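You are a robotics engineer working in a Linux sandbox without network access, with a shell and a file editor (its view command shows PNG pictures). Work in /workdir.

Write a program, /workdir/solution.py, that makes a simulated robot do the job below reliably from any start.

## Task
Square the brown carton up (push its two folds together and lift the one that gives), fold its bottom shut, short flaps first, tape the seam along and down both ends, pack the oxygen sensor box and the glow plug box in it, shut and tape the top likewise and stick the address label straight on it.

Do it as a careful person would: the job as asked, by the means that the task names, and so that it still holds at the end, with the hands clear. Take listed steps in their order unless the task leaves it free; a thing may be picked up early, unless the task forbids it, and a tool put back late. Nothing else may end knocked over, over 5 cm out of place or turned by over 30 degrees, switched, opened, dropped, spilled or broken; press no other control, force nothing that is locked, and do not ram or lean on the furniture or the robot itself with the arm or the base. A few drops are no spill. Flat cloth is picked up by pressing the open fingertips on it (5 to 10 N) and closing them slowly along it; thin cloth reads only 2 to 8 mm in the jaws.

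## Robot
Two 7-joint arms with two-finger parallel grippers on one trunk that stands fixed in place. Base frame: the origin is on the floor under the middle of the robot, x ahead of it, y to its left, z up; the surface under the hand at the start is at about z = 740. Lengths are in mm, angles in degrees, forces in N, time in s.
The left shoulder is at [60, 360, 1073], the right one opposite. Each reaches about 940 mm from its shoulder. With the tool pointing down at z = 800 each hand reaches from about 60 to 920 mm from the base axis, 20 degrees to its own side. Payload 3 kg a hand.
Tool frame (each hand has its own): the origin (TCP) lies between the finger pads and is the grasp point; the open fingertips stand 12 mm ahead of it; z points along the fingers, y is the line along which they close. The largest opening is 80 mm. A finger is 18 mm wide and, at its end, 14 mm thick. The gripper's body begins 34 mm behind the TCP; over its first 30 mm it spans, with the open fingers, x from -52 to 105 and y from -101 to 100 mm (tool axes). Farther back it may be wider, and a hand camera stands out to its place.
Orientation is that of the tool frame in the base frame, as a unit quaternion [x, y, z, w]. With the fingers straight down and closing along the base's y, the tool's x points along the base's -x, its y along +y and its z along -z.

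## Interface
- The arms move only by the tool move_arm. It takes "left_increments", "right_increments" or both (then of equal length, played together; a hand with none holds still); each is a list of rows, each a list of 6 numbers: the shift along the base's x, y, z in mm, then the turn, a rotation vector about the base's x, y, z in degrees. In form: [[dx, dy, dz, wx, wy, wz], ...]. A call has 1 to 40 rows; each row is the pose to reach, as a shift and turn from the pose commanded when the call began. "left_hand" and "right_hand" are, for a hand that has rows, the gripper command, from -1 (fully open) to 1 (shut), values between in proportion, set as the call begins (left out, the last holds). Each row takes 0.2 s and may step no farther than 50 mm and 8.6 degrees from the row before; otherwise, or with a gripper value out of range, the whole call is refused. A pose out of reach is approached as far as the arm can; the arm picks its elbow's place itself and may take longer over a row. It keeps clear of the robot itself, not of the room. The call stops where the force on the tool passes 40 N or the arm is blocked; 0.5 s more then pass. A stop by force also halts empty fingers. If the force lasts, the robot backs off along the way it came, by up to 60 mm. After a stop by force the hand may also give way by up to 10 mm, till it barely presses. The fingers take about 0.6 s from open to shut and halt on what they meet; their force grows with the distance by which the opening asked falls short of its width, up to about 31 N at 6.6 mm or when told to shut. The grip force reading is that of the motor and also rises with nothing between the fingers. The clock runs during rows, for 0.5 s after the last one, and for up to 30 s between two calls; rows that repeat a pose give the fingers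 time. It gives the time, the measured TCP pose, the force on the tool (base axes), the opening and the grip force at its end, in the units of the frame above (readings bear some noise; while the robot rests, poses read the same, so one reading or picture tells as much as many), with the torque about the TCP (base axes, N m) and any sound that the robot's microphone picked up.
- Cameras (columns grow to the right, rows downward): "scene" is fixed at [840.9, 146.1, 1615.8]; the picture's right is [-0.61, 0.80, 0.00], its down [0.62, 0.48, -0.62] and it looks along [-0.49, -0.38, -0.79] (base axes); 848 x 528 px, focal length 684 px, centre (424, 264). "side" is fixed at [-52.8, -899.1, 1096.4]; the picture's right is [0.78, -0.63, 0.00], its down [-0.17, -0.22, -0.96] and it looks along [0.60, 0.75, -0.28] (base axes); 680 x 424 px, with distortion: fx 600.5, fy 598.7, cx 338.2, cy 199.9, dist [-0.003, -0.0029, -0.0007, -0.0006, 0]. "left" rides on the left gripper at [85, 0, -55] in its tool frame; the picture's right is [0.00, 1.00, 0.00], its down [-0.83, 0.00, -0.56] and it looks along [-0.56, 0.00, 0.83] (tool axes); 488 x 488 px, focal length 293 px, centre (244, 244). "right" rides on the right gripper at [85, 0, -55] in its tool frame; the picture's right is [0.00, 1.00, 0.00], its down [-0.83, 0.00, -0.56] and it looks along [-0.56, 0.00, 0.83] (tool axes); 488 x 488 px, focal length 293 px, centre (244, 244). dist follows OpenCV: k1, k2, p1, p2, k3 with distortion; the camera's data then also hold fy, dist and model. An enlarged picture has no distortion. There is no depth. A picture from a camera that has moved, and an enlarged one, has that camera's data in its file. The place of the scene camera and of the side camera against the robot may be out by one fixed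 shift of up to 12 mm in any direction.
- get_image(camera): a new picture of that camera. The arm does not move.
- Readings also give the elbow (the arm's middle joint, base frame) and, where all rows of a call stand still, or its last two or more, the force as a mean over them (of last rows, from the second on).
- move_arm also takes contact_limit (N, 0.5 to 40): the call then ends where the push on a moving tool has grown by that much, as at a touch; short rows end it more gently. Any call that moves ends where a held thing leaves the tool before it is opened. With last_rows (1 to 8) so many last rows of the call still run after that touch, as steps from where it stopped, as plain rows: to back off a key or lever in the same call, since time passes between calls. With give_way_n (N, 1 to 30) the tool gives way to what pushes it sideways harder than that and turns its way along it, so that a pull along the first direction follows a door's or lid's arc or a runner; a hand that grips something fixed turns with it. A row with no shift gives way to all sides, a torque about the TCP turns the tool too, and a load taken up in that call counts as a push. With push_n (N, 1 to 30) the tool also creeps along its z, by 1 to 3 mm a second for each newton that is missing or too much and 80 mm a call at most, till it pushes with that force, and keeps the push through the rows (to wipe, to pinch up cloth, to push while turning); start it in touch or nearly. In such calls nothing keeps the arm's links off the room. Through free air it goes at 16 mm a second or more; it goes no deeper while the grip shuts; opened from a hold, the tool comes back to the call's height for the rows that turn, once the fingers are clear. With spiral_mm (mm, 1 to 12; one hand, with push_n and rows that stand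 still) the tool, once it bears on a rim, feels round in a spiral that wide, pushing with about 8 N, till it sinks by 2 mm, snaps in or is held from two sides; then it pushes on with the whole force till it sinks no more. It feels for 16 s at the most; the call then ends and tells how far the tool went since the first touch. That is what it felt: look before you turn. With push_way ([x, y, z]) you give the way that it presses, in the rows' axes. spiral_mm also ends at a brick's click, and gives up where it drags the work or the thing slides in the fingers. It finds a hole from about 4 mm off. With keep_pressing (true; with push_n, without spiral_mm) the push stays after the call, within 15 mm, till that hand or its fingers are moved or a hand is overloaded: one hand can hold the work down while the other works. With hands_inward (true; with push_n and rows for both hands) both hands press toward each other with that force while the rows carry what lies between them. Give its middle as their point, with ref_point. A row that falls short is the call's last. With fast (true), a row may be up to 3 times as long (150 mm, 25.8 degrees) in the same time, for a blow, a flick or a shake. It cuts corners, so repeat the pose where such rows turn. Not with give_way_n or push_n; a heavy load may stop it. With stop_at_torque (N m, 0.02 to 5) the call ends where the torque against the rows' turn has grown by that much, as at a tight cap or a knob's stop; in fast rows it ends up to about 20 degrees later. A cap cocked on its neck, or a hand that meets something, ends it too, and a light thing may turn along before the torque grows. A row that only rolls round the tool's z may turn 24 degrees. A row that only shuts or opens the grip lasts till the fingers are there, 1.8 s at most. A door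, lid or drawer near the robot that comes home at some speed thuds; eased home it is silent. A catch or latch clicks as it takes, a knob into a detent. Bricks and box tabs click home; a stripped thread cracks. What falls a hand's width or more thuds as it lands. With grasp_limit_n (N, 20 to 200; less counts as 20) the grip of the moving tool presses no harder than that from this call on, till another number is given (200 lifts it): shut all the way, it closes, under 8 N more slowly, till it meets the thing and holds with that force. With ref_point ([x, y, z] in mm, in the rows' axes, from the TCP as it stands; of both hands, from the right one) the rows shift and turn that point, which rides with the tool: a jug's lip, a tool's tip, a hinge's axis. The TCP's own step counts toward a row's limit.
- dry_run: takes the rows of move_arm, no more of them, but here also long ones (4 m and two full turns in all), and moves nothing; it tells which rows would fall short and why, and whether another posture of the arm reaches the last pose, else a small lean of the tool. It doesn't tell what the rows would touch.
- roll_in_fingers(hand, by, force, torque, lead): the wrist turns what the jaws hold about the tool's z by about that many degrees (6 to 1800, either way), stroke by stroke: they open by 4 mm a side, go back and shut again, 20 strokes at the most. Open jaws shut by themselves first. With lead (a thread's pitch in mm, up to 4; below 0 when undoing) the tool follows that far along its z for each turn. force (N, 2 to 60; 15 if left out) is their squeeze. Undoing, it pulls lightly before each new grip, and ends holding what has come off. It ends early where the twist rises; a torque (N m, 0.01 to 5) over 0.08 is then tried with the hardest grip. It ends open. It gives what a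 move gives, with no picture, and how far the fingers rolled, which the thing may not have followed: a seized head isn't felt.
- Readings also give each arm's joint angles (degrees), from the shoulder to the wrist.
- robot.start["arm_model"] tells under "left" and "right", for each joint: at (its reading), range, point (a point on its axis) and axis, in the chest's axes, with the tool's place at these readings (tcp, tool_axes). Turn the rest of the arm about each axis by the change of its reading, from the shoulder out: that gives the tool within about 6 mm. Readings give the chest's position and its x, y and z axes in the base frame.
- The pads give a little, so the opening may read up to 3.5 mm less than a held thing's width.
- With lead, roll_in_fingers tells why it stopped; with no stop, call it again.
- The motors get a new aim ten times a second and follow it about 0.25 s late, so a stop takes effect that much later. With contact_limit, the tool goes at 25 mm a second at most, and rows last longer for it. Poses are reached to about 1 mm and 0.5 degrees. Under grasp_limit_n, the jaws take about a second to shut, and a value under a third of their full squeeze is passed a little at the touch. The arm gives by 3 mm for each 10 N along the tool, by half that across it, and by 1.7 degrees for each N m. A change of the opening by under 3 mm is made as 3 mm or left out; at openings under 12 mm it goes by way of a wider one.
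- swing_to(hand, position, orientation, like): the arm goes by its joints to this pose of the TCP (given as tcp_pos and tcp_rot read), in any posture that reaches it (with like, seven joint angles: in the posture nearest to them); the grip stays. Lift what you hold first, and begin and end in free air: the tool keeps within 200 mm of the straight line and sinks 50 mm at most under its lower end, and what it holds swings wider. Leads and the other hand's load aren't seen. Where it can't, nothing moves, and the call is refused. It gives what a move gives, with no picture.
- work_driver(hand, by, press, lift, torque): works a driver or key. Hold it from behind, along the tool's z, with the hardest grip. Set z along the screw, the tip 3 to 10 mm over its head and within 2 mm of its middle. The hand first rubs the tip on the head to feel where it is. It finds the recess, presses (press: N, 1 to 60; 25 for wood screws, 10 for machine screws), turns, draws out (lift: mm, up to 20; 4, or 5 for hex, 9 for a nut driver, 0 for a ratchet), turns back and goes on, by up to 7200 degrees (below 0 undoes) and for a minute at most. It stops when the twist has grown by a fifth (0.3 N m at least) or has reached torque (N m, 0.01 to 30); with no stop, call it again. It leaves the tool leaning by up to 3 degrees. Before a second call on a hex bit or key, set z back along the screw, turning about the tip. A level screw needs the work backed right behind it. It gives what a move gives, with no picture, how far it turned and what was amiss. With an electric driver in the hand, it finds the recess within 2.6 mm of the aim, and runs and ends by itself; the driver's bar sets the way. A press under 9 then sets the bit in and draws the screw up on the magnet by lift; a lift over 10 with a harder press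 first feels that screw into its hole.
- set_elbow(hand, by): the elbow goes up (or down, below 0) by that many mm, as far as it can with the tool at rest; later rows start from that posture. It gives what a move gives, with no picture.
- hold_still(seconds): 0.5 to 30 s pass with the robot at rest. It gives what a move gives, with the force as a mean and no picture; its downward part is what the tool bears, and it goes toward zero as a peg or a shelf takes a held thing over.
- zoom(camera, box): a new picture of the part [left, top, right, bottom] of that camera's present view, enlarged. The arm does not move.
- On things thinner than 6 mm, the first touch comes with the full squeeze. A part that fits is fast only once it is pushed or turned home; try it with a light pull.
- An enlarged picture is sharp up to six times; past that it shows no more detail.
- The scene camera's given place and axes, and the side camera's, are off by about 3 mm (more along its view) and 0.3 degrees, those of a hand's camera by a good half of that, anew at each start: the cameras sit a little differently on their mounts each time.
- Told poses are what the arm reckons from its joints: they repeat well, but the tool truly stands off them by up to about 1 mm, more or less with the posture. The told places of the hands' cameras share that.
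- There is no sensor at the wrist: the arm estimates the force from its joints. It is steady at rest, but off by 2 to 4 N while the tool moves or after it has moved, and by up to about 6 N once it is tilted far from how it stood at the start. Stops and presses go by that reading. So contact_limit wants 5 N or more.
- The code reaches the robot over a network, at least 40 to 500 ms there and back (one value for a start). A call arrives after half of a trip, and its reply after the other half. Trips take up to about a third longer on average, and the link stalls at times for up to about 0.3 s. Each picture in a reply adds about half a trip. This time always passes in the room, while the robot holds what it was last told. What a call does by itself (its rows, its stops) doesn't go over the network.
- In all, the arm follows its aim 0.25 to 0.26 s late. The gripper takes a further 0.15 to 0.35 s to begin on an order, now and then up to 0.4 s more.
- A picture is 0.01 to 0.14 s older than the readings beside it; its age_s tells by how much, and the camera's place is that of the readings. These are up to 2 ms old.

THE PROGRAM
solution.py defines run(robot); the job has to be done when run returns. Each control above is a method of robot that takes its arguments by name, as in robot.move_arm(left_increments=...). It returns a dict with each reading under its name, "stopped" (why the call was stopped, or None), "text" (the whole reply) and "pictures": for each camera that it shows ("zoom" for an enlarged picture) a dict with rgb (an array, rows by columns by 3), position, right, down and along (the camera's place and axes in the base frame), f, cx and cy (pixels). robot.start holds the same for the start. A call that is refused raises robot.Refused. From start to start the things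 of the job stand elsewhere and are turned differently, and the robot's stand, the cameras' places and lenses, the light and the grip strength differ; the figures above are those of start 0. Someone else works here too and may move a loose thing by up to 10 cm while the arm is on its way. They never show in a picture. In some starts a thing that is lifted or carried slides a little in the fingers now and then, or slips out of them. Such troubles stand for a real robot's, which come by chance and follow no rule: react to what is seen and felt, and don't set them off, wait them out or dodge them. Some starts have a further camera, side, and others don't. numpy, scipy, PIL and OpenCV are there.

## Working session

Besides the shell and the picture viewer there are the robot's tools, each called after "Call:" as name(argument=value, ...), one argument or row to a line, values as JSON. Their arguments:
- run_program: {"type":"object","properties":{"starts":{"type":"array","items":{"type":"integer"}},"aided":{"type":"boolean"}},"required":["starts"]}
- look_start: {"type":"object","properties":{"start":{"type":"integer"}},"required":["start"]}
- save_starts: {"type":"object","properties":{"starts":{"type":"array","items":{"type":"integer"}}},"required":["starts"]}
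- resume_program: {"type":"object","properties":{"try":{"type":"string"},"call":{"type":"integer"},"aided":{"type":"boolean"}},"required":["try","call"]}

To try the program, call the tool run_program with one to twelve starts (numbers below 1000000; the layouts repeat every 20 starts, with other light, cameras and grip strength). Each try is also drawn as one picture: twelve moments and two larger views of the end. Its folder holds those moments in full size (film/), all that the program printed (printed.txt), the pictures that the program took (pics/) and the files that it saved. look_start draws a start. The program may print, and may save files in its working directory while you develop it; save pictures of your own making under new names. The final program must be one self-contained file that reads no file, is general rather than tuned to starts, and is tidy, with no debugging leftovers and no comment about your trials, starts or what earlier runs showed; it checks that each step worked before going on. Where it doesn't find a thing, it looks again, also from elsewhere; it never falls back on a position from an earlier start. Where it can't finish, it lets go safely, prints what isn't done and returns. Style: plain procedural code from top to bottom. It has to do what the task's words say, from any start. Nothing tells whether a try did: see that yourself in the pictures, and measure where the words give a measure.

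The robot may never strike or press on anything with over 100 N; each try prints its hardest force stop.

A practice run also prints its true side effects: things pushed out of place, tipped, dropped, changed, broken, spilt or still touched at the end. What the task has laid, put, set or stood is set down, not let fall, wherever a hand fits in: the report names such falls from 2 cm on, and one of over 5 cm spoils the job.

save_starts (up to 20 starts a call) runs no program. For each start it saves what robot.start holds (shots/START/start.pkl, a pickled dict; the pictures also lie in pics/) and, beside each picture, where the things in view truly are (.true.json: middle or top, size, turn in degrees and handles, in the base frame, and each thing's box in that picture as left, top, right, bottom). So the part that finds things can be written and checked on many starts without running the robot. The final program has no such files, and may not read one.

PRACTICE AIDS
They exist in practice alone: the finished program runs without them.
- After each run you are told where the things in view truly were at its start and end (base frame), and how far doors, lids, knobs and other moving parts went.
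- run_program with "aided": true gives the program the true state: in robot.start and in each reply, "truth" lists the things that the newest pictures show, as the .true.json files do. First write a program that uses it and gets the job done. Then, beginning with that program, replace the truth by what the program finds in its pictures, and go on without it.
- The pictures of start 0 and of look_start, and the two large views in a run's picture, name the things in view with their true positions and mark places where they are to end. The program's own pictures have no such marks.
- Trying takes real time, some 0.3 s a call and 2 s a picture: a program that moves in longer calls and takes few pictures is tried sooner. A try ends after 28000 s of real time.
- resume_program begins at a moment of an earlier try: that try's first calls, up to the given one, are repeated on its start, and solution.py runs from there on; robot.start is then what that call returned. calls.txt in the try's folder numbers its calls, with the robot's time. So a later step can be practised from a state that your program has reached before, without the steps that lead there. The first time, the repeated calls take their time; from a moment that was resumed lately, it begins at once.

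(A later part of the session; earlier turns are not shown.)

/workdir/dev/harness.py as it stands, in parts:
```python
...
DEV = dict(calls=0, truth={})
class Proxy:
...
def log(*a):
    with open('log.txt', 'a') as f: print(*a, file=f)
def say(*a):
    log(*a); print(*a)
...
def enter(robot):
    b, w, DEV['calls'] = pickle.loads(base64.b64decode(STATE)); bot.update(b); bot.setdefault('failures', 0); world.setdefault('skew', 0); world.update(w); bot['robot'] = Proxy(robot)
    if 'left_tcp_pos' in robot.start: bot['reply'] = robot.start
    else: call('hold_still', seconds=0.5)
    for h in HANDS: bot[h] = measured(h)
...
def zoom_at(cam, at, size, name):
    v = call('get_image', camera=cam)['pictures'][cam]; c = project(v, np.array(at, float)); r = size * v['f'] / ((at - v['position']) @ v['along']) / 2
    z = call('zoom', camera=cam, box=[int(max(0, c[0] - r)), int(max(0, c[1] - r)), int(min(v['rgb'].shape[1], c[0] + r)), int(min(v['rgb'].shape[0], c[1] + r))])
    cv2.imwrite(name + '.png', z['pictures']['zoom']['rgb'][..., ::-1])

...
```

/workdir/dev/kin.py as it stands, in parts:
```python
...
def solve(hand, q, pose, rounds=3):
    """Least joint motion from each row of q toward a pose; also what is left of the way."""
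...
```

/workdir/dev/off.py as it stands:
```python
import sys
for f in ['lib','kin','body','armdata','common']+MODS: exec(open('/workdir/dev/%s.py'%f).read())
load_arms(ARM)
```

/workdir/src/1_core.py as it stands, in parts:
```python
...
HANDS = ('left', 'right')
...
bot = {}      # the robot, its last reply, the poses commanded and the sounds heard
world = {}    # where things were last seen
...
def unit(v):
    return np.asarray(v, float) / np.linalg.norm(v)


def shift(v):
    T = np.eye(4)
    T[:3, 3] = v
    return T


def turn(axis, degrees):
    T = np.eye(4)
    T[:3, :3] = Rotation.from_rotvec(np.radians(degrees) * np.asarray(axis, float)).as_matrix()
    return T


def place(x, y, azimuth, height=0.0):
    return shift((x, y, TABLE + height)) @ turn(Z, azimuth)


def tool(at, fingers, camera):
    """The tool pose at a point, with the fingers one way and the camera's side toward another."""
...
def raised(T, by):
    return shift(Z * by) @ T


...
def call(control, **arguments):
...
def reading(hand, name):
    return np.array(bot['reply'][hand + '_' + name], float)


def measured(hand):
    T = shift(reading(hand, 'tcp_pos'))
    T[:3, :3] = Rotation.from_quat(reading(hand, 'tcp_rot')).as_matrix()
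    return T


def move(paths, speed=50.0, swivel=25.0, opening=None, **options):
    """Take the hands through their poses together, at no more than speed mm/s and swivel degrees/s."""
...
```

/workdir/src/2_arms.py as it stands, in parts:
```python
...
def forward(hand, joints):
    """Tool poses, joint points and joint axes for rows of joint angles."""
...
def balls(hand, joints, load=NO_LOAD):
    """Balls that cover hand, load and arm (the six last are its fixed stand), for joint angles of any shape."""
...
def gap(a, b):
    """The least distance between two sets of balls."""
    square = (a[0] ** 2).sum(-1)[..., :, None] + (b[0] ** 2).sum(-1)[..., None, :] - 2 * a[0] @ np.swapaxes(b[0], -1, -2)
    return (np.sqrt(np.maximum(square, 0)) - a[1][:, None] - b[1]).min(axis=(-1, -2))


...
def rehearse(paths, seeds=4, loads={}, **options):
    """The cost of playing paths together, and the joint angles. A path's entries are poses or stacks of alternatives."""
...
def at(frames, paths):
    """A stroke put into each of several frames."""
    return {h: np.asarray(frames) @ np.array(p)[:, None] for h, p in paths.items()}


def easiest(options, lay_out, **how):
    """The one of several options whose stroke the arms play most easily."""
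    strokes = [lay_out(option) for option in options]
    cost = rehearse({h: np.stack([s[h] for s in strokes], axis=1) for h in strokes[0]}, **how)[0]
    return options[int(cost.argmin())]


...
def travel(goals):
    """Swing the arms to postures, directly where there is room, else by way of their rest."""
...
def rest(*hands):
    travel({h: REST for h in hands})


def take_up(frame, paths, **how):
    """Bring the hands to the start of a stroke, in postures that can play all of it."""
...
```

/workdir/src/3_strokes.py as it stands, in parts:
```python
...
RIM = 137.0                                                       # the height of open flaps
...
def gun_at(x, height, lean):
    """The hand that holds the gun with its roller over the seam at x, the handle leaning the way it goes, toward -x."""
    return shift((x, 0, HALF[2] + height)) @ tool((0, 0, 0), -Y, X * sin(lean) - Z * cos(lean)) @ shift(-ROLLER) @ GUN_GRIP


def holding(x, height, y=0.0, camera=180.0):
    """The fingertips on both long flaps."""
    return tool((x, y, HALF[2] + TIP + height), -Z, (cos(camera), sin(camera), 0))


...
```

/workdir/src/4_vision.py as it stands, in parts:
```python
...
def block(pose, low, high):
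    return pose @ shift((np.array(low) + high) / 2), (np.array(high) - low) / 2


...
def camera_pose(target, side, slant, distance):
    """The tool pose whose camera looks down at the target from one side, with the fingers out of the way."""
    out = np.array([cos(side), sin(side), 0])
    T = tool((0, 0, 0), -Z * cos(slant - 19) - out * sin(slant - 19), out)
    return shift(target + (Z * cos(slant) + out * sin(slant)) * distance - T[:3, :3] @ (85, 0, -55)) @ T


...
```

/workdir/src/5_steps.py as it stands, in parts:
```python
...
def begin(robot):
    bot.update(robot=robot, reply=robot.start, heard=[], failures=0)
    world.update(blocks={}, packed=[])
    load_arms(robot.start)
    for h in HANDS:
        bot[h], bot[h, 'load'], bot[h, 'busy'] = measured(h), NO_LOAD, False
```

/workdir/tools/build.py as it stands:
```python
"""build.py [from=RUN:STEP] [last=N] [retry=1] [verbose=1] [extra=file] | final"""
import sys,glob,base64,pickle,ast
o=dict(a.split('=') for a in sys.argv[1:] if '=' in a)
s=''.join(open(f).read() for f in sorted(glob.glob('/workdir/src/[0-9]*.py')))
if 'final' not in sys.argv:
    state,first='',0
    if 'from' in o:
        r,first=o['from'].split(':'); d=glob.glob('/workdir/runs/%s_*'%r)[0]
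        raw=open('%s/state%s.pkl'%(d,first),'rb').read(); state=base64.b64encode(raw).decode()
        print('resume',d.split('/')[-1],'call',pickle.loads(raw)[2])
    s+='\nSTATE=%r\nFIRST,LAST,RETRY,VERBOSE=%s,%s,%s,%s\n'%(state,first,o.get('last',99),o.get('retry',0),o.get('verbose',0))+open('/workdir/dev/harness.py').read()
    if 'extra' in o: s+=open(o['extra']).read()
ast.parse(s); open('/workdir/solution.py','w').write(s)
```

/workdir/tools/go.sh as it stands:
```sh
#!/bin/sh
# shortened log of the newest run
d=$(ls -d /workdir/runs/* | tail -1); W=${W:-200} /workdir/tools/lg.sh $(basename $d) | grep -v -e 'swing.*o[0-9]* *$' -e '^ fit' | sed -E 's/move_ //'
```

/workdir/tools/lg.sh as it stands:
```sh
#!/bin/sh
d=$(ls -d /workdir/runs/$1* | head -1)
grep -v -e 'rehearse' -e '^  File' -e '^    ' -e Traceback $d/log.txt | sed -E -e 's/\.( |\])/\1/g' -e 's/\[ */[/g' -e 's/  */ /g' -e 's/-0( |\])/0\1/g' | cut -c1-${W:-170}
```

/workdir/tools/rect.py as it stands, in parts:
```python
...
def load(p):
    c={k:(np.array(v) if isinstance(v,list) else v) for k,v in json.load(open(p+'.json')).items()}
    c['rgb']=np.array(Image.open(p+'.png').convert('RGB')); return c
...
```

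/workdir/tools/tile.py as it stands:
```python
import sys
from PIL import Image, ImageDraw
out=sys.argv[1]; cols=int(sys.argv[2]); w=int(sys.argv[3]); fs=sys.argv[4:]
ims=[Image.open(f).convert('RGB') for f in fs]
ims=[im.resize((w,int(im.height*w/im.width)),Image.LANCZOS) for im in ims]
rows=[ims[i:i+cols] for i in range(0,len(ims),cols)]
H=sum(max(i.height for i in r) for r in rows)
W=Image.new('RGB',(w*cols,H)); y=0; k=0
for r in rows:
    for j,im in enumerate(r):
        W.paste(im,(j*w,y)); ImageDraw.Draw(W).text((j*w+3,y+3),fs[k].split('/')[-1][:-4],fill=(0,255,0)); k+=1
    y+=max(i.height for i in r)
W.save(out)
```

View /workdir/out/t.png

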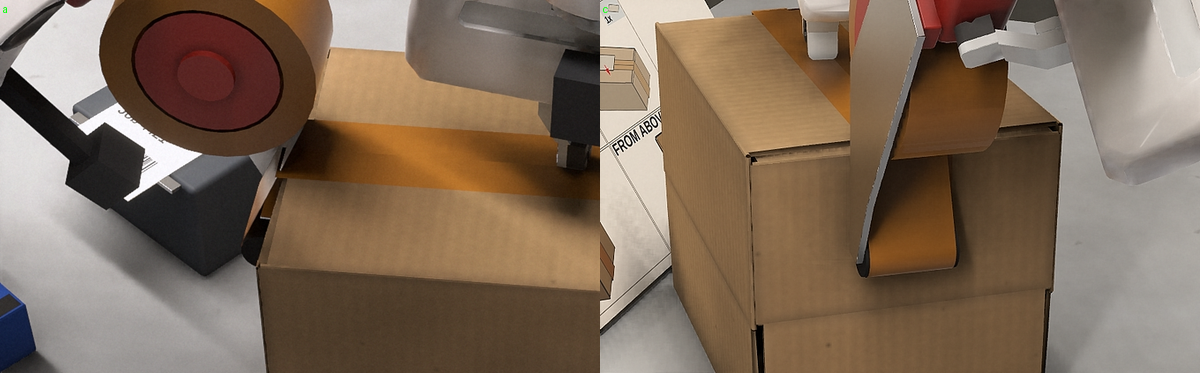

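View /workdir/runs/073_start5/film.png

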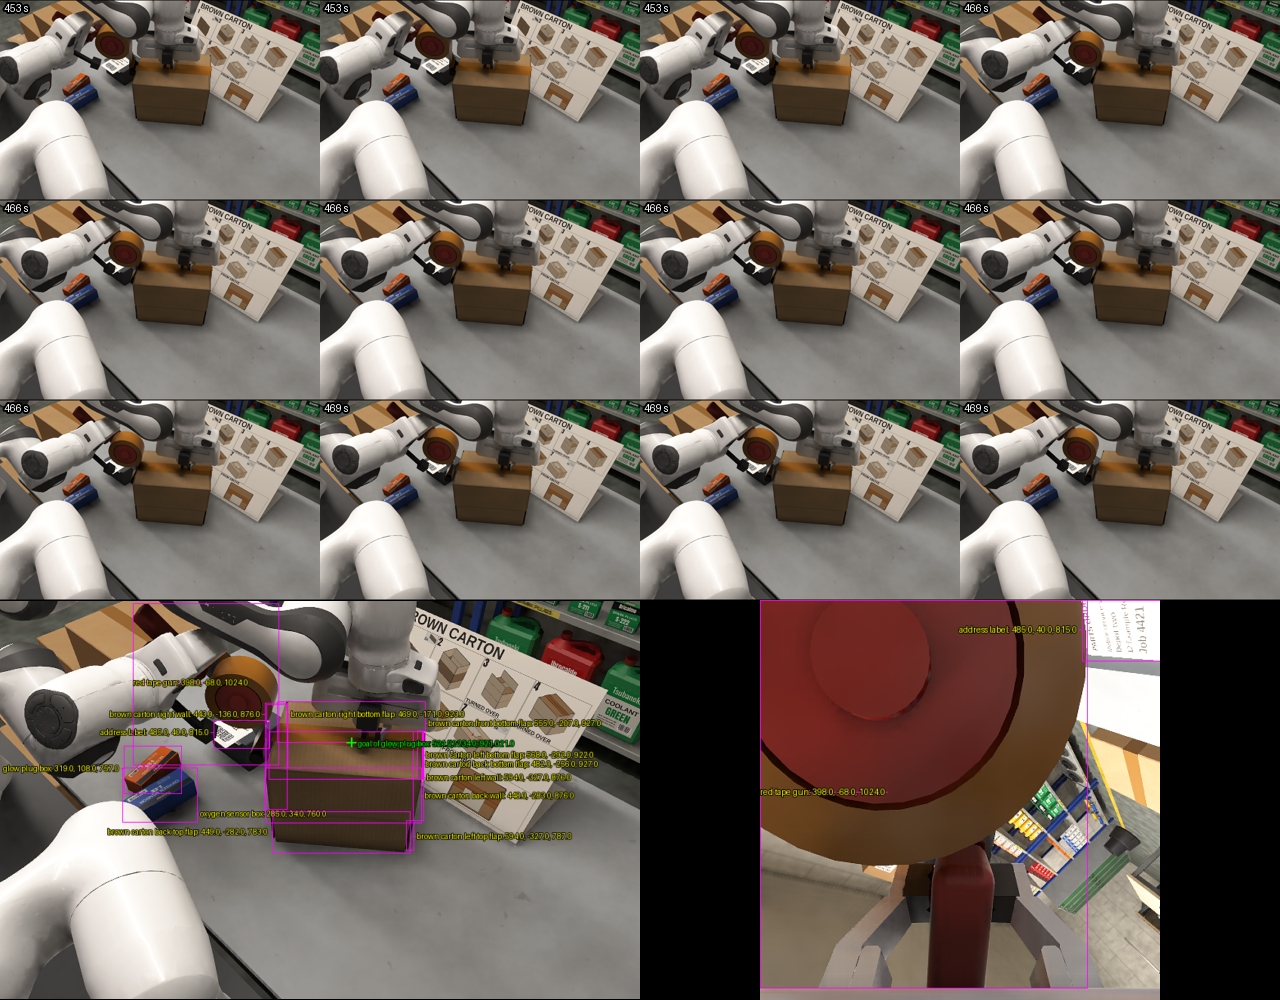

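```bash
cd /workdir
cat > dev/x1.py <<'EOF'
def run(robot):
    enter(robot); DEV['calls'] = 213
    try:
        f = raised(world['carton'], RIM)
        def gun(*keys, **o): move({'right': [f @ gun_at(*k) for k in keys]}, **o); log('   gun', keys[-1])
        def hold(*keys, **o): move({'left': [f @ holding(*k) for k in keys]}, **o)
        gun((-150, -55, 55), (-195, -40, 62), speed=40)
        hold((40, 20, 0, 80), (-20, 130, 0, 90), speed=80)
        gun((-260, 0, 70), speed=80)
        zoom_at('side', (f @ [-124, 0, 30, 1])[:3], 200, 'c')
        zoom_at('scene', (f @ [0, 0, 30, 1])[:3], 350, 'a')
        rest('left'); rest('right')
        zoom_at('side', (f @ [-124, 0, 30, 1])[:3], 200, 'd')
        for name, x, side in (('e', -124, 128), ('f', 124, -53)):
            target = (f @ [x, 0, 20, 1])[:3]
            try:
                options = [(side + s, sl) for s in (0, -30, 30, -50, 50) for sl in (45, 55)]
                lay = lambda o: {'left': [camera_pose(target, *o, 300)]}
                take_up(np.eye(4), lay(easiest(options, lay, ignore=())), ignore=())
                zoom_at('left', target, 200, name)
            except Trouble as e: log(e)
    except Exception as e:
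        say('FAILED', repr(e)); log(traceback.format_exc())
EOF
python3 tools/build.py from=070:7 verbose=2 extra=dev/x1.py
```

```text
resume 070_start5 call 208
```

Call:
resume_program(
  try="073_start5",
  call=213,
  aided=true,
)

```text
start 5: the program ran to its end; ended at 470 s after 1 calls; force stops 0; side effects: order carton back bottom is still touched; order carton front bottom is still touched; order gun is still touched; picture: runs/074_start5/film.png
truly, at the start (base frame, mm): brown carton middle [447.0, -182.0, 742.0], turned -97.0 degrees; oxygen sensor box middle [285.0, 34.0, 760.0], turned 179.0 degrees; brown carton inside top [402.0, -176.0, 828.0], turned -97.0 degrees; glow plug box middle [319.0, 108.0, 757.0], turned -166.0 degrees; address label middle [485.0, 40.0, 815.0], turned -90.0 degrees; label feeder middle [511.0, 40.0, 777.0], turned -90.0 degrees; brown carton back top flap middle [519.0, -362.0, 752.0], turned to 0.0 degrees (shut 90.0, open 0.0); brown carton back wall middle [425.0, -350.0, 752.0], turned to 178.0 degrees (shut 90.0, open 0.0); brown carton right top flap middle [510.0, -396.0, 745.0], turned to -0.0 degrees (shut 90.0, open 0.0); brown carton right wall middle [421.0, -385.0, 745.0], turned to 2.0 degrees (shut 90.0, open 0.0); brown carton back bottom flap middle [332.0, -338.0, 752.0], turned to 0.0 degrees (shut 90.0, open 0.0); leaflet middle [769.0, -300.0, 873.0], turned -90.0 degrees; brown carton front top flap middle [540.0, -193.0, 742.0], turned to 0.0 degrees (shut 90.0, open 0.0); brown carton right bottom flap middle [332.0, -374.0, 745.0], turned to -0.0 degrees (shut 90.0, open 0.0); brown carton left top flap middle [540.0, -158.0, 749.0], turned to 0.0 degrees (shut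 90.0, open 0.0); brown carton left wall middle [451.0, -147.0, 749.0], turned to 2.0 degrees (shut 90.0, open 0.0)
truly, at the end (base frame, mm): brown carton middle [589.0, -180.0, 876.0], turned 128.0 degrees; oxygen sensor box middle [285.0, 34.0, 760.0], turned 179.0 degrees; brown carton inside top [521.0, -234.0, 921.0], turned 128.0 degrees; glow plug box middle [319.0, 108.0, 757.0], turned -166.0 degrees; address label middle [485.0, 40.0, 815.0], turned -90.0 degrees; brown carton left bottom flap middle [569.0, -292.0, 922.0], turned to 91.9 degrees (shut 90.0, open 0.0); brown carton front bottom flap middle [555.0, -207.0, 927.0], turned to 90.3 degrees (shut 90.0, open 0.0); brown carton back bottom flap middle [482.0, -256.0, 927.0], turned to 90.3 degrees (shut 90.0, open 0.0); red tape gun middle [349.0, -2.0, 999.0], turned -53.0 degrees; brown carton left wall middle [594.0, -327.0, 876.0], turned to 87.7 degrees (shut 90.0, open 0.0); brown carton back wall middle [448.0, -282.0, 876.0], turned to 92.3 degrees (shut 90.0, open 0.0); brown carton right bottom flap middle [469.0, -170.0, 923.0], turned to 90.7 degrees (shut 90.0, open 0.0); brown carton right wall middle [443.0, -136.0, 876.0], turned to 87.7 degrees (shut 90.0, open 0.0); brown carton left top flap middle [594.0, -327.0, 787.0], turned to 0.0 degrees (shut 90.0, open 0.0); brown carton front top flap middle [588.0, -181.0, 783.0], turned to 1.1 degrees (shut 90.0, open 0.0); brown carton back top flap middle [449.0, -282.0, 783.0], turned to 1.1 degrees (shut 90.0, open 0.0)
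truly, parts that move: brown carton back top flap turns from 90 (shut) to 0 (open) degrees: 0 at the start, 0 to 1.5 on the way, 1.1 at the end; brown carton back wall turns from 90 (shut) to 0 (open) degrees: 178 at the start, 92.3 to 178 on the way, 92.3 at the end; brown carton right top flap turns from 90 (shut) to 0 (open) degrees: -0 at the start, -0 to -0 on the way, -0 at the end; brown carton right wall turns from 90 (shut) to 0 (open) degrees: 2 at the start, 2 to 87.7 on the way, 87.7 at the end; brown carton back bottom flap turns from 90 (shut) to 0 (open) degrees: 0 at the start, 0 to 90.3 on the way, 90.3 at the end; brown carton front top flap turns from 90 (shut) to 0 (open) degrees: 0 at the start, 0 to 1.1 on the way, 1.1 at the end; brown carton right bottom flap turns from 90 (shut) to 0 (open) degrees: -0 at the start, -0 to 90.7 on the way, 90.7 at the end; brown carton left top flap turns from 90 (shut) to 0 (open) degrees: 0 at the start, 0 to 0 on the way, 0 at the end
FAILED Trouble('a pose was out of reach')
```

```bash
cd /workdir && W=160 tools/go.sh | grep -v '^ gun' | head -30; d=runs/074_start5; python3 tools/tile.py out/t.png 3 450 $(ls $d/[a-f].png)
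```

```text
 #214 L[544 -260 941] F[-2 0 13] o14 R[323 31 1005] F[-2 -2 -3] o23.1 ["right hand out of reach, approached as far as the arm can: row 15 (row 15: the arm
FAILED Trouble('a pose was out of reach')
<run_path>.Trouble: a pose was out of reach
ls: cannot access 'runs/074_start5/[a-f].png': No such file or directory
Traceback (most recent call last):
AttributeError: '_idat' object has no attribute 'fileno'

During handling of the above exception, another exception occurred:

Traceback (most recent call last):
  File "/workdir/tools/tile.py", line 13, in <module>
    W.save(out)
    ~~~~~~^^^^^
ValueError: cannot write empty image
```

View /workdir/out/t.png

```bash
cd /workdir && grep '#214' runs/074_start5/log.txt; ls runs/074_start5; tail -3 runs/074_start5/calls.txt | cut -c1-300; cat out/o23.py
```

```text
  #214 move_ L[ 544. -260.  941.] F[-2. -0. 13.] o14 R[ 323.   31. 1005.] F[-2. -2. -3.] o23.1 ["right hand out of reach, approached as far as the arm can: row 15 (row 15: the arm would meet the robot's body; short by 5.0 mm and 1.0 degrees)"] [-0.1  0.1 -0.2]  | [ 521. -234.  921.] 128.0 tNone bbf=90 fbf=90 lbf=92 lw=88 rbf=91
calls.txt
film
film.png
log.txt
printed.txt
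solution.py
212 464.8 s move_arm
213 466.0 s move_arm
214 470.3 s move_arm
exec(open('/workdir/tools/off.py').read())
xs,ys=(440,480,520,560),(-300,-250,-200)
azs=(-75,-68,-60,-52,-45)
def T(name,paths,H,**k): table(name+' H%d'%H,lambda C:rehearse(at([place(*c,H) for c in C],paths),**k)[0],xs,ys,azs)
def grip_of(b,u,cam): return shift((u,-16.5,3))@turn(Y,-b)@tool((0,0,0),-Z,X*cam)
def hold(x,h,y,a): return tool((x,y,HALF[2]+TIP+h),-Z,(cos(a),sin(a),0))
def tp(g,l0,l1,xh,a0,a1):
    A=(-100,0,0,a0); am=(a0+a1)/2; away=(-400,170,80,am)
    rows=[((-100,110,0,a0),(160,60,l0)),(A,(150,-55,l0)),(A,(134,-55,l0)),(A,(134,10,l0)),(A,(110,10,-10)),(A,(35,10,-10)),((-100,40,0,a0),(35,10,-10)),(away,(35,10,-10)),(away,(-118,10,-10)),
      ((-400,230,80,a1),(-134,10,l1)),((-200,210,70,a1),(-134,10,l1)),((xh,150,0,a1),(-134,10,l1)),((xh,0,0,a1),(-134,10,l1)),((xh,0,0,a1),(-134,-55,l1)),((xh,0,0,a1),(-175,-55,l1))]
    p=paired([(hold(*h),gun_at(*k)@g) for h,k in rows]); return {'right':p['right'],'left':p['left']}
g=grip_of(27,-38,1)
for xh,a0,a1 in ((0,180,180),(-60,0,0),(-30,180,90),(-30,180,270)):
  for H in (HALF[2],):
        set_layout(0,H==RIM)
        T('%s'%((xh,a0,a1),),tp(g,-45,62,xh,a0,a1),H,loads={'right':gun_load(g)},seeds=40)
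```

```bash
cd /workdir && cat > dev/x2.py <<'EOF'
def run(robot):
    begin(Proxy(robot)); rng = np.random.default_rng(int(abs(reading('left', 'tcp_pos')[0]) * 10)); data = []
    world['blocks']['things'] = [block(np.eye(4), (150, -900, 700), (1200, 500, 850)), block(np.eye(4), (660, -900, 700), (1200, 500, 1020))]
    def closest(a, b):
        d = np.linalg.norm(a[0][:, None] - b[0], axis=-1) - a[1][:, None] - b[1]; i, j = np.unravel_index(d.argmin(), d.shape); return unit(b[0][j] - a[0][i])
    def probe(h, way, far):
        home = bot[h].copy(); rows = [[*(way * d), 0, 0, 0] for d in np.linspace(far / 16, far, 16)]
        r = call('move_arm', **{h + '_increments': rows})
        why = [l for l in r['text'].split('\n') if 'out of reach' in l]
        if why or r['stopped']:
            data.append(dict(h=h, why=str(why) + str(r['stopped']), left=reading('left', 'joint angles'), right=reading('right', 'joint angles'), opening=(reading('left', 'opening'), reading('right', 'opening'))))
            pickle.dump((data, {k: v for k, v in bot.items() if k in (('left', 'arm'), ('right', 'arm'))}), open('data.pkl', 'wb'))
            bot[h] = measured(h)
        else: bot[h] = shift(way * far) @ home
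        move({h: [home]}, speed=200)
    done = 0
    while done < 45:
        left = tool(rng.uniform((330, -330, 900), (600, 0, 1000)), -Z + rng.normal(size=3) * 0.12, turn(Z, rng.uniform(0, 360))[:3, 0])
        az, lean = rng.uniform(-80, 0), rng.uniform(-45, 65)
        right = place(0, 0, az) @ gun_at(0, 0, lean); right[:3, 3] = rng.uniform((250, -400, 950), (560, 120, 1150))
        cost, tr = rehearse(at([np.eye(4)], {'right': [right], 'left': [left]}), seeds=12, ignore=())
        if cost[0] > 8: continue
        q = {h: tr[h][0, 0] for h in HANDS}; B = {h: balls(h, q[h]) for h in HANDS}
        if not 45 < gap(B['left'], B['right']) < 110: continue
        done += 1
        try:
            travel(q)
            for k in range(2):
                probe('right', unit(closest(B['right'], B['left']) + rng.normal(size=3) * 0.4 * k * (1, 1, 0.5)), 130)
            wrist = forward('right', q['right'][None])[1][0, 5]
            if wrist[0] < 260: probe('right', unit(np.array([-1, rng.uniform(-0.6, 0.8), 0])), 170)
        except (Trouble, robot.Refused) as e:
            log('trouble', e)
            for h in HANDS: bot[h] = measured(h)
    print(len(data))
EOF
python3 tools/build.py extra=dev/x2.py
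```

```text
(no output)
```

Call:
run_program(
  starts=[14,10],
)

```text
start 14: the program ran to its end; ended at 858 s after 320 calls; force stops 18, the hardest at 60 N; side effects: none; picture: runs/075_start14/film.png
truly, at the start (base frame, mm): brown carton middle [619.0, -207.0, 742.0], turned -78.0 degrees; oxygen sensor box middle [654.0, 48.0, 760.0], turned -149.0 degrees; brown carton inside top [576.0, -217.0, 828.0], turned -78.0 degrees; glow plug box middle [631.0, 187.0, 757.0], turned -78.0 degrees; address label middle [863.0, -1.0, 815.0], turned -91.0 degrees; brown carton back bottom flap middle [563.0, -393.0, 752.0], turned to 0.0 degrees (shut 90.0, open 0.0); brown carton right bottom flap middle [574.0, -427.0, 745.0], turned to -0.0 degrees (shut 90.0, open 0.0); brown carton back wall middle [655.0, -373.0, 752.0], turned to 178.0 degrees (shut 90.0, open 0.0); brown carton right wall middle [662.0, -408.0, 745.0], turned to 2.0 degrees (shut 90.0, open 0.0); brown carton back top flap middle [747.0, -354.0, 752.0], turned to 0.0 degrees (shut 90.0, open 0.0); brown carton front bottom flap middle [528.0, -227.0, 742.0], turned to 0.0 degrees (shut 90.0, open 0.0); brown carton right top flap middle [750.0, -389.0, 745.0], turned to -0.0 degrees (shut 90.0, open 0.0); brown carton left bottom flap middle [524.0, -192.0, 749.0], turned to 0.0 degrees (shut 90.0, open 0.0); brown carton left wall middle [612.0, -173.0, 749.0], turned to 2.0 degrees (shut 90.0, open 0.0); red tape gun middle [743.0, -581.0, 769.0], turned 12.0 degrees; brown carton front top flap middle [711.0, -188.0, 742.0], turned to 0.0 degrees (shut 90.0, open 0.0)
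truly, at the end (base frame, mm): brown carton middle [619.0, -207.0, 742.0], turned -78.0 degrees; oxygen sensor box middle [654.0, 48.0, 760.0], turned -149.0 degrees; brown carton inside top [576.0, -217.0, 828.0], turned -78.0 degrees; glow plug box middle [631.0, 187.0, 757.0], turned -78.0 degrees; address label middle [863.0, -1.0, 815.0], turned -91.0 degrees
truly, parts that move: brown carton back bottom flap turns from 90 (shut) to 0 (open) degrees: 0 at the start, 0 to 0 on the way, 0 at the end; brown carton right bottom flap turns from 90 (shut) to 0 (open) degrees: -0 at the start, -0 to -0 on the way, -0 at the end; brown carton back wall turns from 90 (shut) to 0 (open) degrees: 178 at the start, 178 to 178 on the way, 178 at the end; brown carton right wall turns from 90 (shut) to 0 (open) degrees: 2 at the start, 2 to 2 on the way, 2 at the end; brown carton back top flap turns from 90 (shut) to 0 (open) degrees: 0 at the start, 0 to 0 on the way, 0 at the end; brown carton front bottom flap turns from 90 (shut) to 0 (open) degrees: 0 at the start, 0 to 0 on the way, 0 at the end; brown carton right top flap turns from 90 (shut) to 0 (open) degrees: -0 at the start, -0 to -0 on the way, -0 at the end; brown carton left bottom flap turns from 90 (shut) to 0 (open) degrees: 0 at the start, 0 to 0 on the way, 0 at the end
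59

start 10: the program ran to its end; ended at 847 s after 329 calls; force stops 9, the hardest at 49 N; side effects: none; picture: runs/075_start10/film.png
truly, at the start (base frame, mm): oxygen sensor box middle [509.0, 26.0, 760.0], turned -41.0 degrees; brown carton inside top [406.0, -203.0, 828.0], turned -67.0 degrees; glow plug box middle [555.0, 184.0, 757.0], turned -22.0 degrees; address label middle [698.0, -22.0, 815.0], turned -112.0 degrees; brown carton back wall middle [515.0, -342.0, 752.0], turned to 178.0 degrees (shut 90.0, open 0.0); brown carton back bottom flap middle [429.0, -379.0, 752.0], turned to 0.0 degrees (shut 90.0, open 0.0); brown carton right wall middle [529.0, -374.0, 745.0], turned to 2.0 degrees (shut 90.0, open 0.0); brown carton right bottom flap middle [446.0, -410.0, 745.0], turned to -0.0 degrees (shut 90.0, open 0.0); brown carton back top flap middle [601.0, -304.0, 752.0], turned to 0.0 degrees (shut 90.0, open 0.0); brown carton front bottom flap middle [361.0, -223.0, 742.0], turned to 0.0 degrees (shut 90.0, open 0.0); brown carton right top flap middle [611.0, -338.0, 745.0], turned to -0.0 degrees (shut 90.0, open 0.0); brown carton left wall middle [433.0, -154.0, 749.0], turned to 2.0 degrees (shut 90.0, open 0.0); brown carton left bottom flap middle [351.0, -189.0, 749.0], turned to 0.0 degrees (shut 90.0, open 0.0); brown carton front top flap middle [534.0, -148.0, 742.0], turned to 0.0 degrees (shut 90.0, open 0.0); brown carton left top flap middle [516.0, -118.0, 749.0], turned to 0.0 degrees (shut 90.0, open 0.0); label feeder middle [722.0, -32.0, 777.0], turned -112.0 degrees
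truly, at the end (base frame, mm): oxygen sensor box middle [509.0, 26.0, 760.0], turned -41.0 degrees; brown carton inside top [406.0, -203.0, 828.0], turned -67.0 degrees; glow plug box middle [555.0, 184.0, 757.0], turned -22.0 degrees; address label middle [698.0, -22.0, 815.0], turned -112.0 degrees; brown carton back wall middle [515.0, -342.0, 752.0], turned to 178.0 degrees (shut 90.0, open 0.0); brown carton left wall middle [433.0, -154.0, 749.0], turned to 2.0 degrees (shut 90.0, open 0.0); brown carton front top flap middle [534.0, -148.0, 742.0], turned to 0.0 degrees (shut 90.0, open 0.0); brown carton back top flap middle [601.0, -304.0, 752.0], turned to 0.0 degrees (shut 90.0, open 0.0); brown carton left top flap middle [516.0, -118.0, 749.0], turned to 0.0 degrees (shut 90.0, open 0.0); brown carton right wall middle [529.0, -374.0, 745.0], turned to 2.0 degrees (shut 90.0, open 0.0); brown carton front bottom flap middle [361.0, -223.0, 742.0], turned to 0.0 degrees (shut 90.0, open 0.0); brown carton back bottom flap middle [429.0, -379.0, 752.0], turned to 0.0 degrees (shut 90.0, open 0.0); brown carton right top flap middle [611.0, -338.0, 745.0], turned to -0.0 degrees (shut 90.0, open 0.0); brown carton left bottom flap middle [351.0, -189.0, 749.0], turned to 0.0 degrees (shut 90.0, open 0.0); brown carton right bottom flap middle [446.0, -410.0, 745.0], turned to -0.0 degrees (shut 90.0, open 0.0); label feeder middle [722.0, -32.0, 777.0], turned -112.0 degrees
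truly, parts that move: brown carton back wall turns from 90 (shut) to 0 (open) degrees: 178 at the start, 178 to 178 on the way, 178 at the end; brown carton back bottom flap turns from 90 (shut) to 0 (open) degrees: 0 at the start, 0 to 0 on the way, 0 at the end; brown carton right wall turns from 90 (shut) to 0 (open) degrees: 2 at the start, 2 to 2 on the way, 2 at the end; brown carton right bottom flap turns from 90 (shut) to 0 (open) degrees: -0 at the start, -0 to -0 on the way, -0 at the end; brown carton back top flap turns from 90 (shut) to 0 (open) degrees: 0 at the start, 0 to 0 on the way, 0 at the end; brown carton front bottom flap turns from 90 (shut) to 0 (open) degrees: 0 at the start, 0 to 0 on the way, 0 at the end; brown carton right top flap turns from 90 (shut) to 0 (open) degrees: -0 at the start, -0 to -0 on the way, -0 at the end; brown carton left wall turns from 90 (shut) to 0 (open) degrees: 2 at the start, 2 to 2 on the way, 2 at the end
71
```

```bash
cd /workdir && cat > out/o24.py <<'EOF'
exec(open('/workdir/tools/off.py').read())
import re
names=['fing']*4+['body']*13+['block']*2+['cam','camarm','l7','knob','knob','l6a','l6b']+['w0','w70','f65','f120','f175','f230','f310','el','el','up85','up60','up35','sh','sh','st0','st1','st2']
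D=[]
for r in ('075_start14','075_start10'):
    data,arms=pickle.load(open('runs/%s/data.pkl'%r,'rb')); bot.update(arms)
    for d in data:
        kind='arm' if 'other arm' in d['why'] else 'body' if "robot's body" in d['why'] else 'force' if 'force' in d['why'] else 'other'
        B={h:balls(h,d[h]) for h in HANDS}; d['kind']=kind; d['B']=B; d['F']={h:forward(h,d[h][None]) for h in HANDS}; D.append(d)
if __name__=='__main__':
  for kind in ('arm','force','body','other'):
    print('##',kind); out=[]
    for d in D:
        if d['kind']!=kind: continue
        a,b=d['B']['left'],d['B']['right']
        g=np.linalg.norm(a[0][:,None]-b[0],axis=-1)-a[1][:,None]-b[1]; i,j=np.unravel_index(g.argmin(),g.shape)
        if kind=='body':
            k=(b[0][:-9,0]-b[1][:-9]).argmin(); out.append('%s %s r%d'%(names[k],b[0][k].round(),b[1][k]))
        elif kind=='other': out.append(d['why'][70:130])
        else: out.append('%s-%s %.0f'%(names[i],names[j],g.min()))
    print('; '.join(sorted(out)))
EOF
python3 out/o24.py
```

```text
## arm
block-block 9; block-body 2; block-body 4; block-fing -1; block-fing 8; body-block 12; body-body -0; body-body 10; body-body 11; body-body 4; body-body 7; body-body 8; body-cam -1; body-cam 6; body-fing -3; body-fing 10; body-fing 13; body-fing 17; body-fing 19; body-fing 19; body-fing 24; body-fing 34; body-fing 34; body-fing 4; body-fing 4; body-fing 45; body-fing 6; cam-body -1; cam-body -1; cam-body -3; cam-body -3; cam-cam -10; cam-cam -13; cam-cam -24; cam-fing -20; cam-fing -3; cam-fing -7; camarm-fing -10; el-block 12; el-block 9; el-w70 -10; el-w70 -3; f175-body 16; f175-body 23; f230-block 23; f230-block 25; f230-block 59; f230-block 61; f230-body 29; f230-body 43; f230-body 56; f230-body 63; f230-w0 23; f230-w0 31; f230-w0 32; f230-w0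 43; fing-body -2; fing-body 2; knob-body -9; knob-fing -15; knob-fing -23; knob-fing -5; knob-fing 23; l6a-body -3; l6a-body -3; l6a-body -4; l6a-body 0; l6a-body 2; l6a-fing -2; l6b-body -4; l6b-body -5; l6b-fing -7; l6b-fing -8; l6b-fing 11; l6b-fing 45; l6b-fing 46; l6b-fing 7; l7-body -0; l7-body -3; l7-body 2; l7-fing 14; l7-fing 33; l7-fing 9; w0-body -7; w0-body 1; w0-body 1; w0-body 19; w0-body 22; w0-body 44; w0-body 48; w0-body 48; w0-body 56; w0-body 57; w0-body 73; w0-body 74; w0-body 76; w0-body 77; w0-body 8; w0-fing 55; w0-fing 56; w0-fing 62; w0-fing 63; w0-fing 71; w0-fing 72; w0-fing 83; w0-fing 84; w0-knob 50; w0-knob 52
## force

## body
el [  39. -651. 1229.] r62; el [ 105. -534. 1351.] r62; el [-118. -605. 1207.] r62; el [-139. -589. 1206.] r62; el [-140. -282. 1325.] r62; el [-143. -553. 1250.] r62; el [-203. -393. 1271.] r62; f310 [-112. -359. 1328.] r60; f310 [-164. -377. 1289.] r60; l6b [ -85.  -17. 1235.] r54
## other
ow 13: joint 5, 6 at its end (1 is at the shoulder); short b; ow 15: joint 5, 6 at its end (1 is at the shoulder); short b; w 3: joint 2, 6, 7 at its end (1 is at the shoulder); short ; w 4: joint 4 at its end (1 is at the shoulder); short by 7.0; w 4: joint 5, 7 at its end (1 is at the shoulder); short by ; w 5: joint 4, 5 at its end (1 is at the shoulder); short by ; w 5: joint 4, 7 at its end (1 is at the shoulder); short by ; w 5: joint 5, 6 at its end (1 is at the shoulder); short by ; w 6: joint 4 at its end (1 is at the shoulder); short by 5.0; w 6: joint 5, 7 at its end (1 is at the shoulder); short by ; w 9: joint 4, 5, 6 at its end (1 is at the shoulder); short ; w 9: joint 5, 6 at its end (1 is at the shoulder); short by 
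```

```bash
cd /workdir && sed -i "s/kind='arm' if 'other arm'/kind='force' if not d['why'].endswith('None') else 'arm' if 'other arm'/; s/in ('arm','force','body','other')/in ('arm','force','body')/" out/o24.py && python3 out/o24.py; grep -h -o "stopped[^']*" runs/075_start14/log.txt | sort | uniq -c | head
```

```text
## arm
block-body 2; block-body 4; body-cam -1; body-cam 6; body-fing 34; body-fing 45; cam-body -1; cam-body -1; cam-body -3; cam-body -3; cam-cam -10; cam-cam -13; cam-cam -24; cam-fing -20; camarm-fing -10; el-block 12; el-block 9; el-w70 -10; el-w70 -3; f175-body 16; f175-body 23; f230-block 23; f230-block 25; f230-block 59; f230-block 61; f230-body 29; f230-body 43; f230-body 56; f230-body 63; f230-w0 23; f230-w0 31; f230-w0 32; f230-w0 43; fing-body -2; knob-fing -15; knob-fing -23; knob-fing -5; knob-fing 23; l6a-body -3; l6a-body -3; l6a-body -4; l6a-body 0; l6a-body 2; l6a-fing -2; l6b-body -4; l6b-body -5; l6b-fing -7; l6b-fing -8; l6b-fing 11; l6b-fing 45; l6b-fing 46; l6b-fing 7; l7-body -0; l7-body -3; l7-body 2; l7-fing 14; l7-fing 33; l7-fing 9; w0-body -7; w0-body 1; w0-body 1; w0-body 19; w0-body 22; w0-body 44; w0-body 48; w0-body 48; w0-body 56; w0-body 57; w0-body 73; w0-body 74; w0-body 76; w0-body 77; w0-body 8; w0-fing 55; w0-fing 56; w0-fing 62; w0-fing 63; w0-fing 71; w0-fing 72; w0-fing 83; w0-fing 84; w0-knob 50; w0-knob 52
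## force
block-block 9; block-fing -1; block-fing 8; block-fing 84; block-fing 87; body-block 12; body-body -0; body-body 10; body-body 11; body-body 4; body-body 7; body-body 8; body-fing -3; body-fing 10; body-fing 13; body-fing 17; body-fing 19; body-fing 19; body-fing 24; body-fing 34; body-fing 4; body-fing 4; body-fing 6; cam-fing -3; cam-fing -7; fing-body 2; knob-body -9; l7-body 20
## body
el [ 105. -534. 1351.] r62; el [-139. -589. 1206.] r62; el [-140. -282. 1325.] r62; el [-203. -393. 1271.] r62; f310 [-112. -359. 1328.] r60; f310 [-164. -377. 1289.] r60; l6b [ -85.  -17. 1235.] r54
      1 stopped (right hand): the force on the tool passed its limit at 40 N (the readings are from after the stop) (hand on the other arm); the commanded pos
      1 stopped (right hand): the force on the tool passed its limit at 40 N (the readings are from after the stop) (hand on the other arm); the commanded pose is now the measured one
      1 stopped in row 10 (left hand): the force on the tool passed its limit at 46 N (the readings are from after the stop) (hand on the other arm); the comm
      1 stopped in row 11 (left hand): the force on the tool passed its limit at 52 N (the readings are from after the stop) (hand on the other arm); the comm
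      1 stopped in row 11 (right hand): the force on the tool passed its limit at 43 N (the readings are from after the stop) (hand on the other arm); the com
      1 stopped in row 12 (left hand): the force on the tool passed its limit at 46 N (the readings are from after the stop) (hand on the other arm); the comm
      1 stopped in row 12 (left hand): the force on the tool passed its limit at 48 N (the readings are from after the stop) (hand on the other arm); the comm
      1 stopped in row 12 (left hand): the force on the tool passed its limit at 49 N (the readings are from after the stop) (hand on the other arm); the comm
      1 stopped in row 12 (right hand): the force on the tool passed its limit at 45 N (the readings are from after the stop) (hand on the other arm); the com
      1 stopped in row 13 (right hand): the force on the tool passed its limit at 42 N (the readings are from after the stop) (hand on the other arm); the com
```

```bash
cd /workdir && cat > out/o25.py <<'EOF'
__name__='x'; exec(open('/workdir/out/o24.py').read())
def segs(F):
    T,P,A=[x[0] for x in F]; z=T[:3,2]; p=T[:3,3]
    t=np.linspace(0,1,25)[:,None]
    return {'fore':P[3]+(P[4]-P[3])*t,'wrist':P[5]+(P[6]-P[5])*t,'link7':P[6]+(p-z*110-P[6])*t,'hand':p-z*110*t}
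print([np.round(np.linalg.solve(D[0]['F']['left'][0][0],np.r_[p,1])[:3]) for p in D[0]['F']['left'][1][0]])
print('left x right:',[a[0]+b[0] for a in 'fwlh' for b in 'fwlh'])
rows=[]
for d in D:
    if d['kind']!='arm': continue
    a,b=d['B']['left'],d['B']['right']
    g=np.linalg.norm(a[0][:,None]-b[0],axis=-1)-a[1][:,None]-b[1]; i,j=np.unravel_index(g.argmin(),g.shape)
    if g.min()<14: continue
    sa,sb=segs(d['F']['left']),segs(d['F']['right'])
    M=[np.linalg.norm(x[:,None]-y,axis=-1).min() for x in sa.values() for y in sb.values()]
    PL=d['F']['left']; TR=d['F']['right'][0][0]
    rows.append('%-12s %3.0f '%(names[i]+'-'+names[j],g.min())+' '.join('%3.0f'%m for m in M)+' Lball in R tool %s'%np.linalg.solve(TR,np.r_[a[0][i],1])[:3].round())
print('\n'.join(sorted(rows)))
EOF
python3 out/o25.py
```

```text
[array([ 679.,  -54., -212.]), array([ 679.,  -54., -212.]), array([ 495.,   53., -446.]), array([ 428.,   43., -398.]), array([  86.,   16., -207.]), array([  86.,   16., -207.]), array([  -0.,   -0., -100.])]
left x right: ['ff', 'fw', 'fl', 'fh', 'wf', 'ww', 'wl', 'wh', 'lf', 'lw', 'll', 'lh', 'hf', 'hw', 'hl', 'hh']
body-fing     34 285 202 202 137 297 197 197 124 348 217 217 146 348 217 217 146 Lball in R tool [  1. -50.  67.]
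body-fing     45 291 204 204 136 307 203 203 129 361 228 228 157 361 228 228 157 Lball in R tool [  5. -61.  74.]
f175-body     16 138  99 106 102 207 202 222 219 283 271 276 272 283 271 276 272 Lball in R tool [ -54. -134.  -16.]
f175-body     23 144 102 107 102 200 192 209 204 274 258 262 257 274 258 262 257 Lball in R tool [ -67. -126.  -11.]
f230-block    23 181 109 109  81 253 217 217 204 352 294 294 275 352 294 294 275 Lball in R tool [-132.   22.  -36.]
f230-block    25 187 114 114  81 259 220 220 204 357 296 296 275 357 296 296 275 Lball in R tool [-132.   21.  -29.]
f230-block    59 244 149 149 105 325 266 266 198 414 357 357 285 414 357 357 285 Lball in R tool [-157.  -39.  -11.]
f230-block    61 241 149 149 108 321 264 264 197 410 353 353 282 410 353 353 282 Lball in R tool [-161.  -40.  -16.]
f230-body     29 250 161 161  96 286 212 212 141 373 293 293 222 373 293 293 222 Lball in R tool [-71. 161. -26.]
f230-body     43 255 168 168 102 282 205 205 131 365 280 280 204 365 280 280 204 Lball in R tool [-66. 182. -28.]
f230-body     56 235 158 158 106 266 220 220 172 355 300 300 246 355 300 300 246 Lball in R tool [-117.  131.   -7.]
f230-body     63 242 166 166 111 270 220 220 169 356 298 298 240 356 298 298 240 Lball in R tool [-118.  141.   -1.]
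f230-w0       23 109 103 141 141 242 242 295 295 343 343 374 374 343 343 374 374 Lball in R tool [-189.   37. -122.]
f230-w0       31 115 108 142 142 232 232 277 277 315 311 323 321 315 311 321 315 Lball in R tool [-180.   62. -112.]
f230-w0       32 123 106 126 125 235 235 276 276 338 338 359 358 338 338 359 358 Lball in R tool [-169.   45.  -96.]
f230-w0       43 119 117 160 160 216 216 262 262 291 286 296 294 291 286 290 283 Lball in R tool [-185.   96. -119.]
knob-fing     23 316 189 189 163 316 185 185 126 342 205 205 126 342 205 205 126 Lball in R tool [ 5. 29. 62.]
l6b-fing      45 327 225 225 128 334 225 225 127 388 253 253 168 388 253 253 168 Lball in R tool [  23. -103.   77.]
l6b-fing      46 327 224 224 128 334 224 224 127 388 254 254 169 388 254 254 169 Lball in R tool [  25. -103.   77.]
l7-fing       33 248 194 194 149 257 186 186 106 302 200 200 107 302 200 200 107 Lball in R tool [-36.  38.  85.]
w0-body       19 154 120 127 121 220 185 186 155 308 246 246 193 308 246 246 193 Lball in R tool [  42. -151.    0.]
w0-body       22 203 170 172 154 223 185 186 152 289 241 241 186 289 241 241 186 Lball in R tool [ -52. -147.    2.]
w0-body       44 153 117 123 118 239 206 207 174 330 274 274 223 330 274 274 223 Lball in R tool [  68. -159.   13.]
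w0-body       48 203 175 178 155 227 190 190 167 306 255 255 232 306 255 255 232 Lball in R tool [-107. -128.   -9.]
w0-body       48 203 175 178 156 227 191 192 169 307 258 258 234 307 258 258 234 Lball in R tool [-107. -131.   -9.]
w0-body       56 257 165 165 141 299 209 209 209 367 271 271 271 367 271 271 271 Lball in R tool [ -68. -197.  -86.]
w0-body       57 256 164 164 141 299 209 209 209 367 272 272 272 367 272 272 272 Lball in R tool [ -66. -198.  -90.]
w0-body       73 276 227 227 168 293 233 233 165 351 266 266 192 351 266 266 192 Lball in R tool [ -34. -146.   79.]
w0-body       74 277 228 228 168 294 233 233 164 351 266 266 192 351 266 266 192 Lball in R tool [ -35. -145.   80.]
w0-body       76 295 238 238 174 294 245 245 192 315 289 289 242 315 289 289 242 Lball in R tool [   1. -181.   64.]
w0-body       77 302 242 242 178 300 245 245 190 314 282 282 231 314 282 282 231 Lball in R tool [ -14. -176.   70.]
w0-fing       55 278 188 188 109 287 205 205 129 356 269 269 199 356 269 269 199 Lball in R tool [-97. -34.  77.]
w0-fing       56 276 183 183 101 289 208 208 133 364 279 279 212 364 279 279 212 Lball in R tool [-95. -53.  77.]
w0-fing       62 253 162 162 127 279 205 205 143 344 265 265 182 344 265 265 182 Lball in R tool [-102.  -87.   56.]
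w0-fing       63 251 161 161 127 279 206 206 144 343 265 265 183 343 265 265 183 Lball in R tool [-102.  -90.   55.]
w0-fing       71 362 237 237 151 362 235 235 149 393 255 255 182 393 255 255 182 Lball in R tool [-66. -71. 116.]
w0-fing       72 363 238 238 152 363 236 236 150 394 256 256 183 394 256 256 183 Lball in R tool [-65. -71. 118.]
w0-fing       83 366 244 244 164 366 245 245 160 401 286 286 186 401 286 286 186 Lball in R tool [-86.  81. 114.]
w0-fing       84 368 245 245 165 368 245 245 161 402 287 287 187 402 287 287 187 Lball in R tool [-84.  84. 115.]
w0-knob       50 229 183 183 179 249 205 204 204 311 247 245 245 311 247 245 245 Lball in R tool [  65. -193. -119.]
w0-knob       52 235 187 187 183 253 205 205 205 311 244 242 242 311 244 242 242 Lball in R tool [  61. -196. -116.]
```

```bash
cd /workdir && cat > out/o25.py <<'EOF'
__name__='x'; exec(open('/workdir/out/o24.py').read())
# closest right-hand ball in the left link-5 frame
rows=[]
for d in D:
    if d['kind']!='arm': continue
    a,b=d['B']['left'],d['B']['right']
    g=np.linalg.norm(a[0][:,None]-b[0],axis=-1)-a[1][:,None]-b[1]; i,j=np.unravel_index(g.argmin(),g.shape)
    if names[i] not in ('w0','f175','f230','l6b','w70','f65','f120') or g.min()<14: continue
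    T,P,A=[x[0] for x in d['F']['left']]
    ahead=A[4]*np.sign(A[4]@(P[4]-P[3])); R=np.array([ahead,A[5],np.cross(ahead,A[5])])
    rows.append('%-12s %3.0f %s r%d'%(names[i]+'-'+names[j],g.min(),(R@(b[0][j]-P[4])).round(),b[1][j]))
print('\n'.join(sorted(rows)[::1]))
for h in HANDS: print(bot[h,'arm']['axis'].round(2).tolist())
EOF
python3 out/o25.py
```

```text
f175-body     16 [-141.    9.  -61.] r18
f175-body     23 [-125.    3.  -57.] r18
f230-block    23 [-180.  -50.  -69.] r15
f230-block    25 [-181.  -56.  -67.] r15
f230-block    59 [-200. -101.  -82.] r15
f230-block    61 [-195. -100.  -86.] r15
f230-body     29 [-187.  -61.  -77.] r18
f230-body     43 [-166.  -69.  -76.] r18
f230-body     56 [-205. -104.  -81.] r18
f230-body     63 [-197. -112.  -79.] r18
f230-w0       23 [-198. -124.  -59.] r58
f230-w0       31 [-184. -131.  -54.] r58
f230-w0       32 [-187. -140.  -32.] r58
f230-w0       43 [-160. -130.  -65.] r58
l6b-fing      45 [  23. -104.   57.] r10
l6b-fing      46 [  21. -105.   56.] r10
w0-body       19 [-71. -33. -53.] r18
w0-body       22 [  5. -65. -72.] r18
w0-body       44 [-101.  -32.  -57.] r18
w0-body       48 [ 27. -87. -84.] r18
w0-body       48 [ 29. -87. -83.] r18
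w0-body       56 [-55. -89. -92.] r25
w0-body       57 [-57. -87. -93.] r25
w0-body       73 [  -4. -143.  -40.] r18
w0-body       74 [  -3. -144.  -39.] r18
w0-body       76 [ -17. -151.    0.] r18
w0-body       77 [   1. -153.    2.] r18
w0-fing       55 [ -25. -103.  -63.] r10
w0-fing       56 [-43. -98. -61.] r10
w0-fing       62 [ -26.  -74. -103.] r10
w0-fing       63 [ -27.  -73. -105.] r10
w0-fing       71 [  42. -133.    2.] r10
w0-fing       72 [  41. -134.    3.] r10
w0-fing       83 [  15. -149.  -24.] r10
w0-fing       84 [  15. -149.  -21.] r10
w0-knob       50 [ -29. -120.  -55.] r27
w0-knob       52 [ -23. -123.  -56.] r27
[[0.0, 0.0, -1.0], [0.25, 0.97, 0.0], [-0.06, 0.02, -1.0], [0.36, 0.93, -0.01], [-0.79, 0.31, 0.52], [0.36, 0.93, -0.0], [0.0, -0.0, 1.0]]
[[0.0, 0.0, 1.0], [-0.06, 1.0, 0.0], [-0.34, -0.02, 0.94], [-0.13, 0.99, -0.03], [0.79, 0.09, -0.6], [-0.11, 0.99, -0.0], [0.0, -0.0, -1.0]]
```

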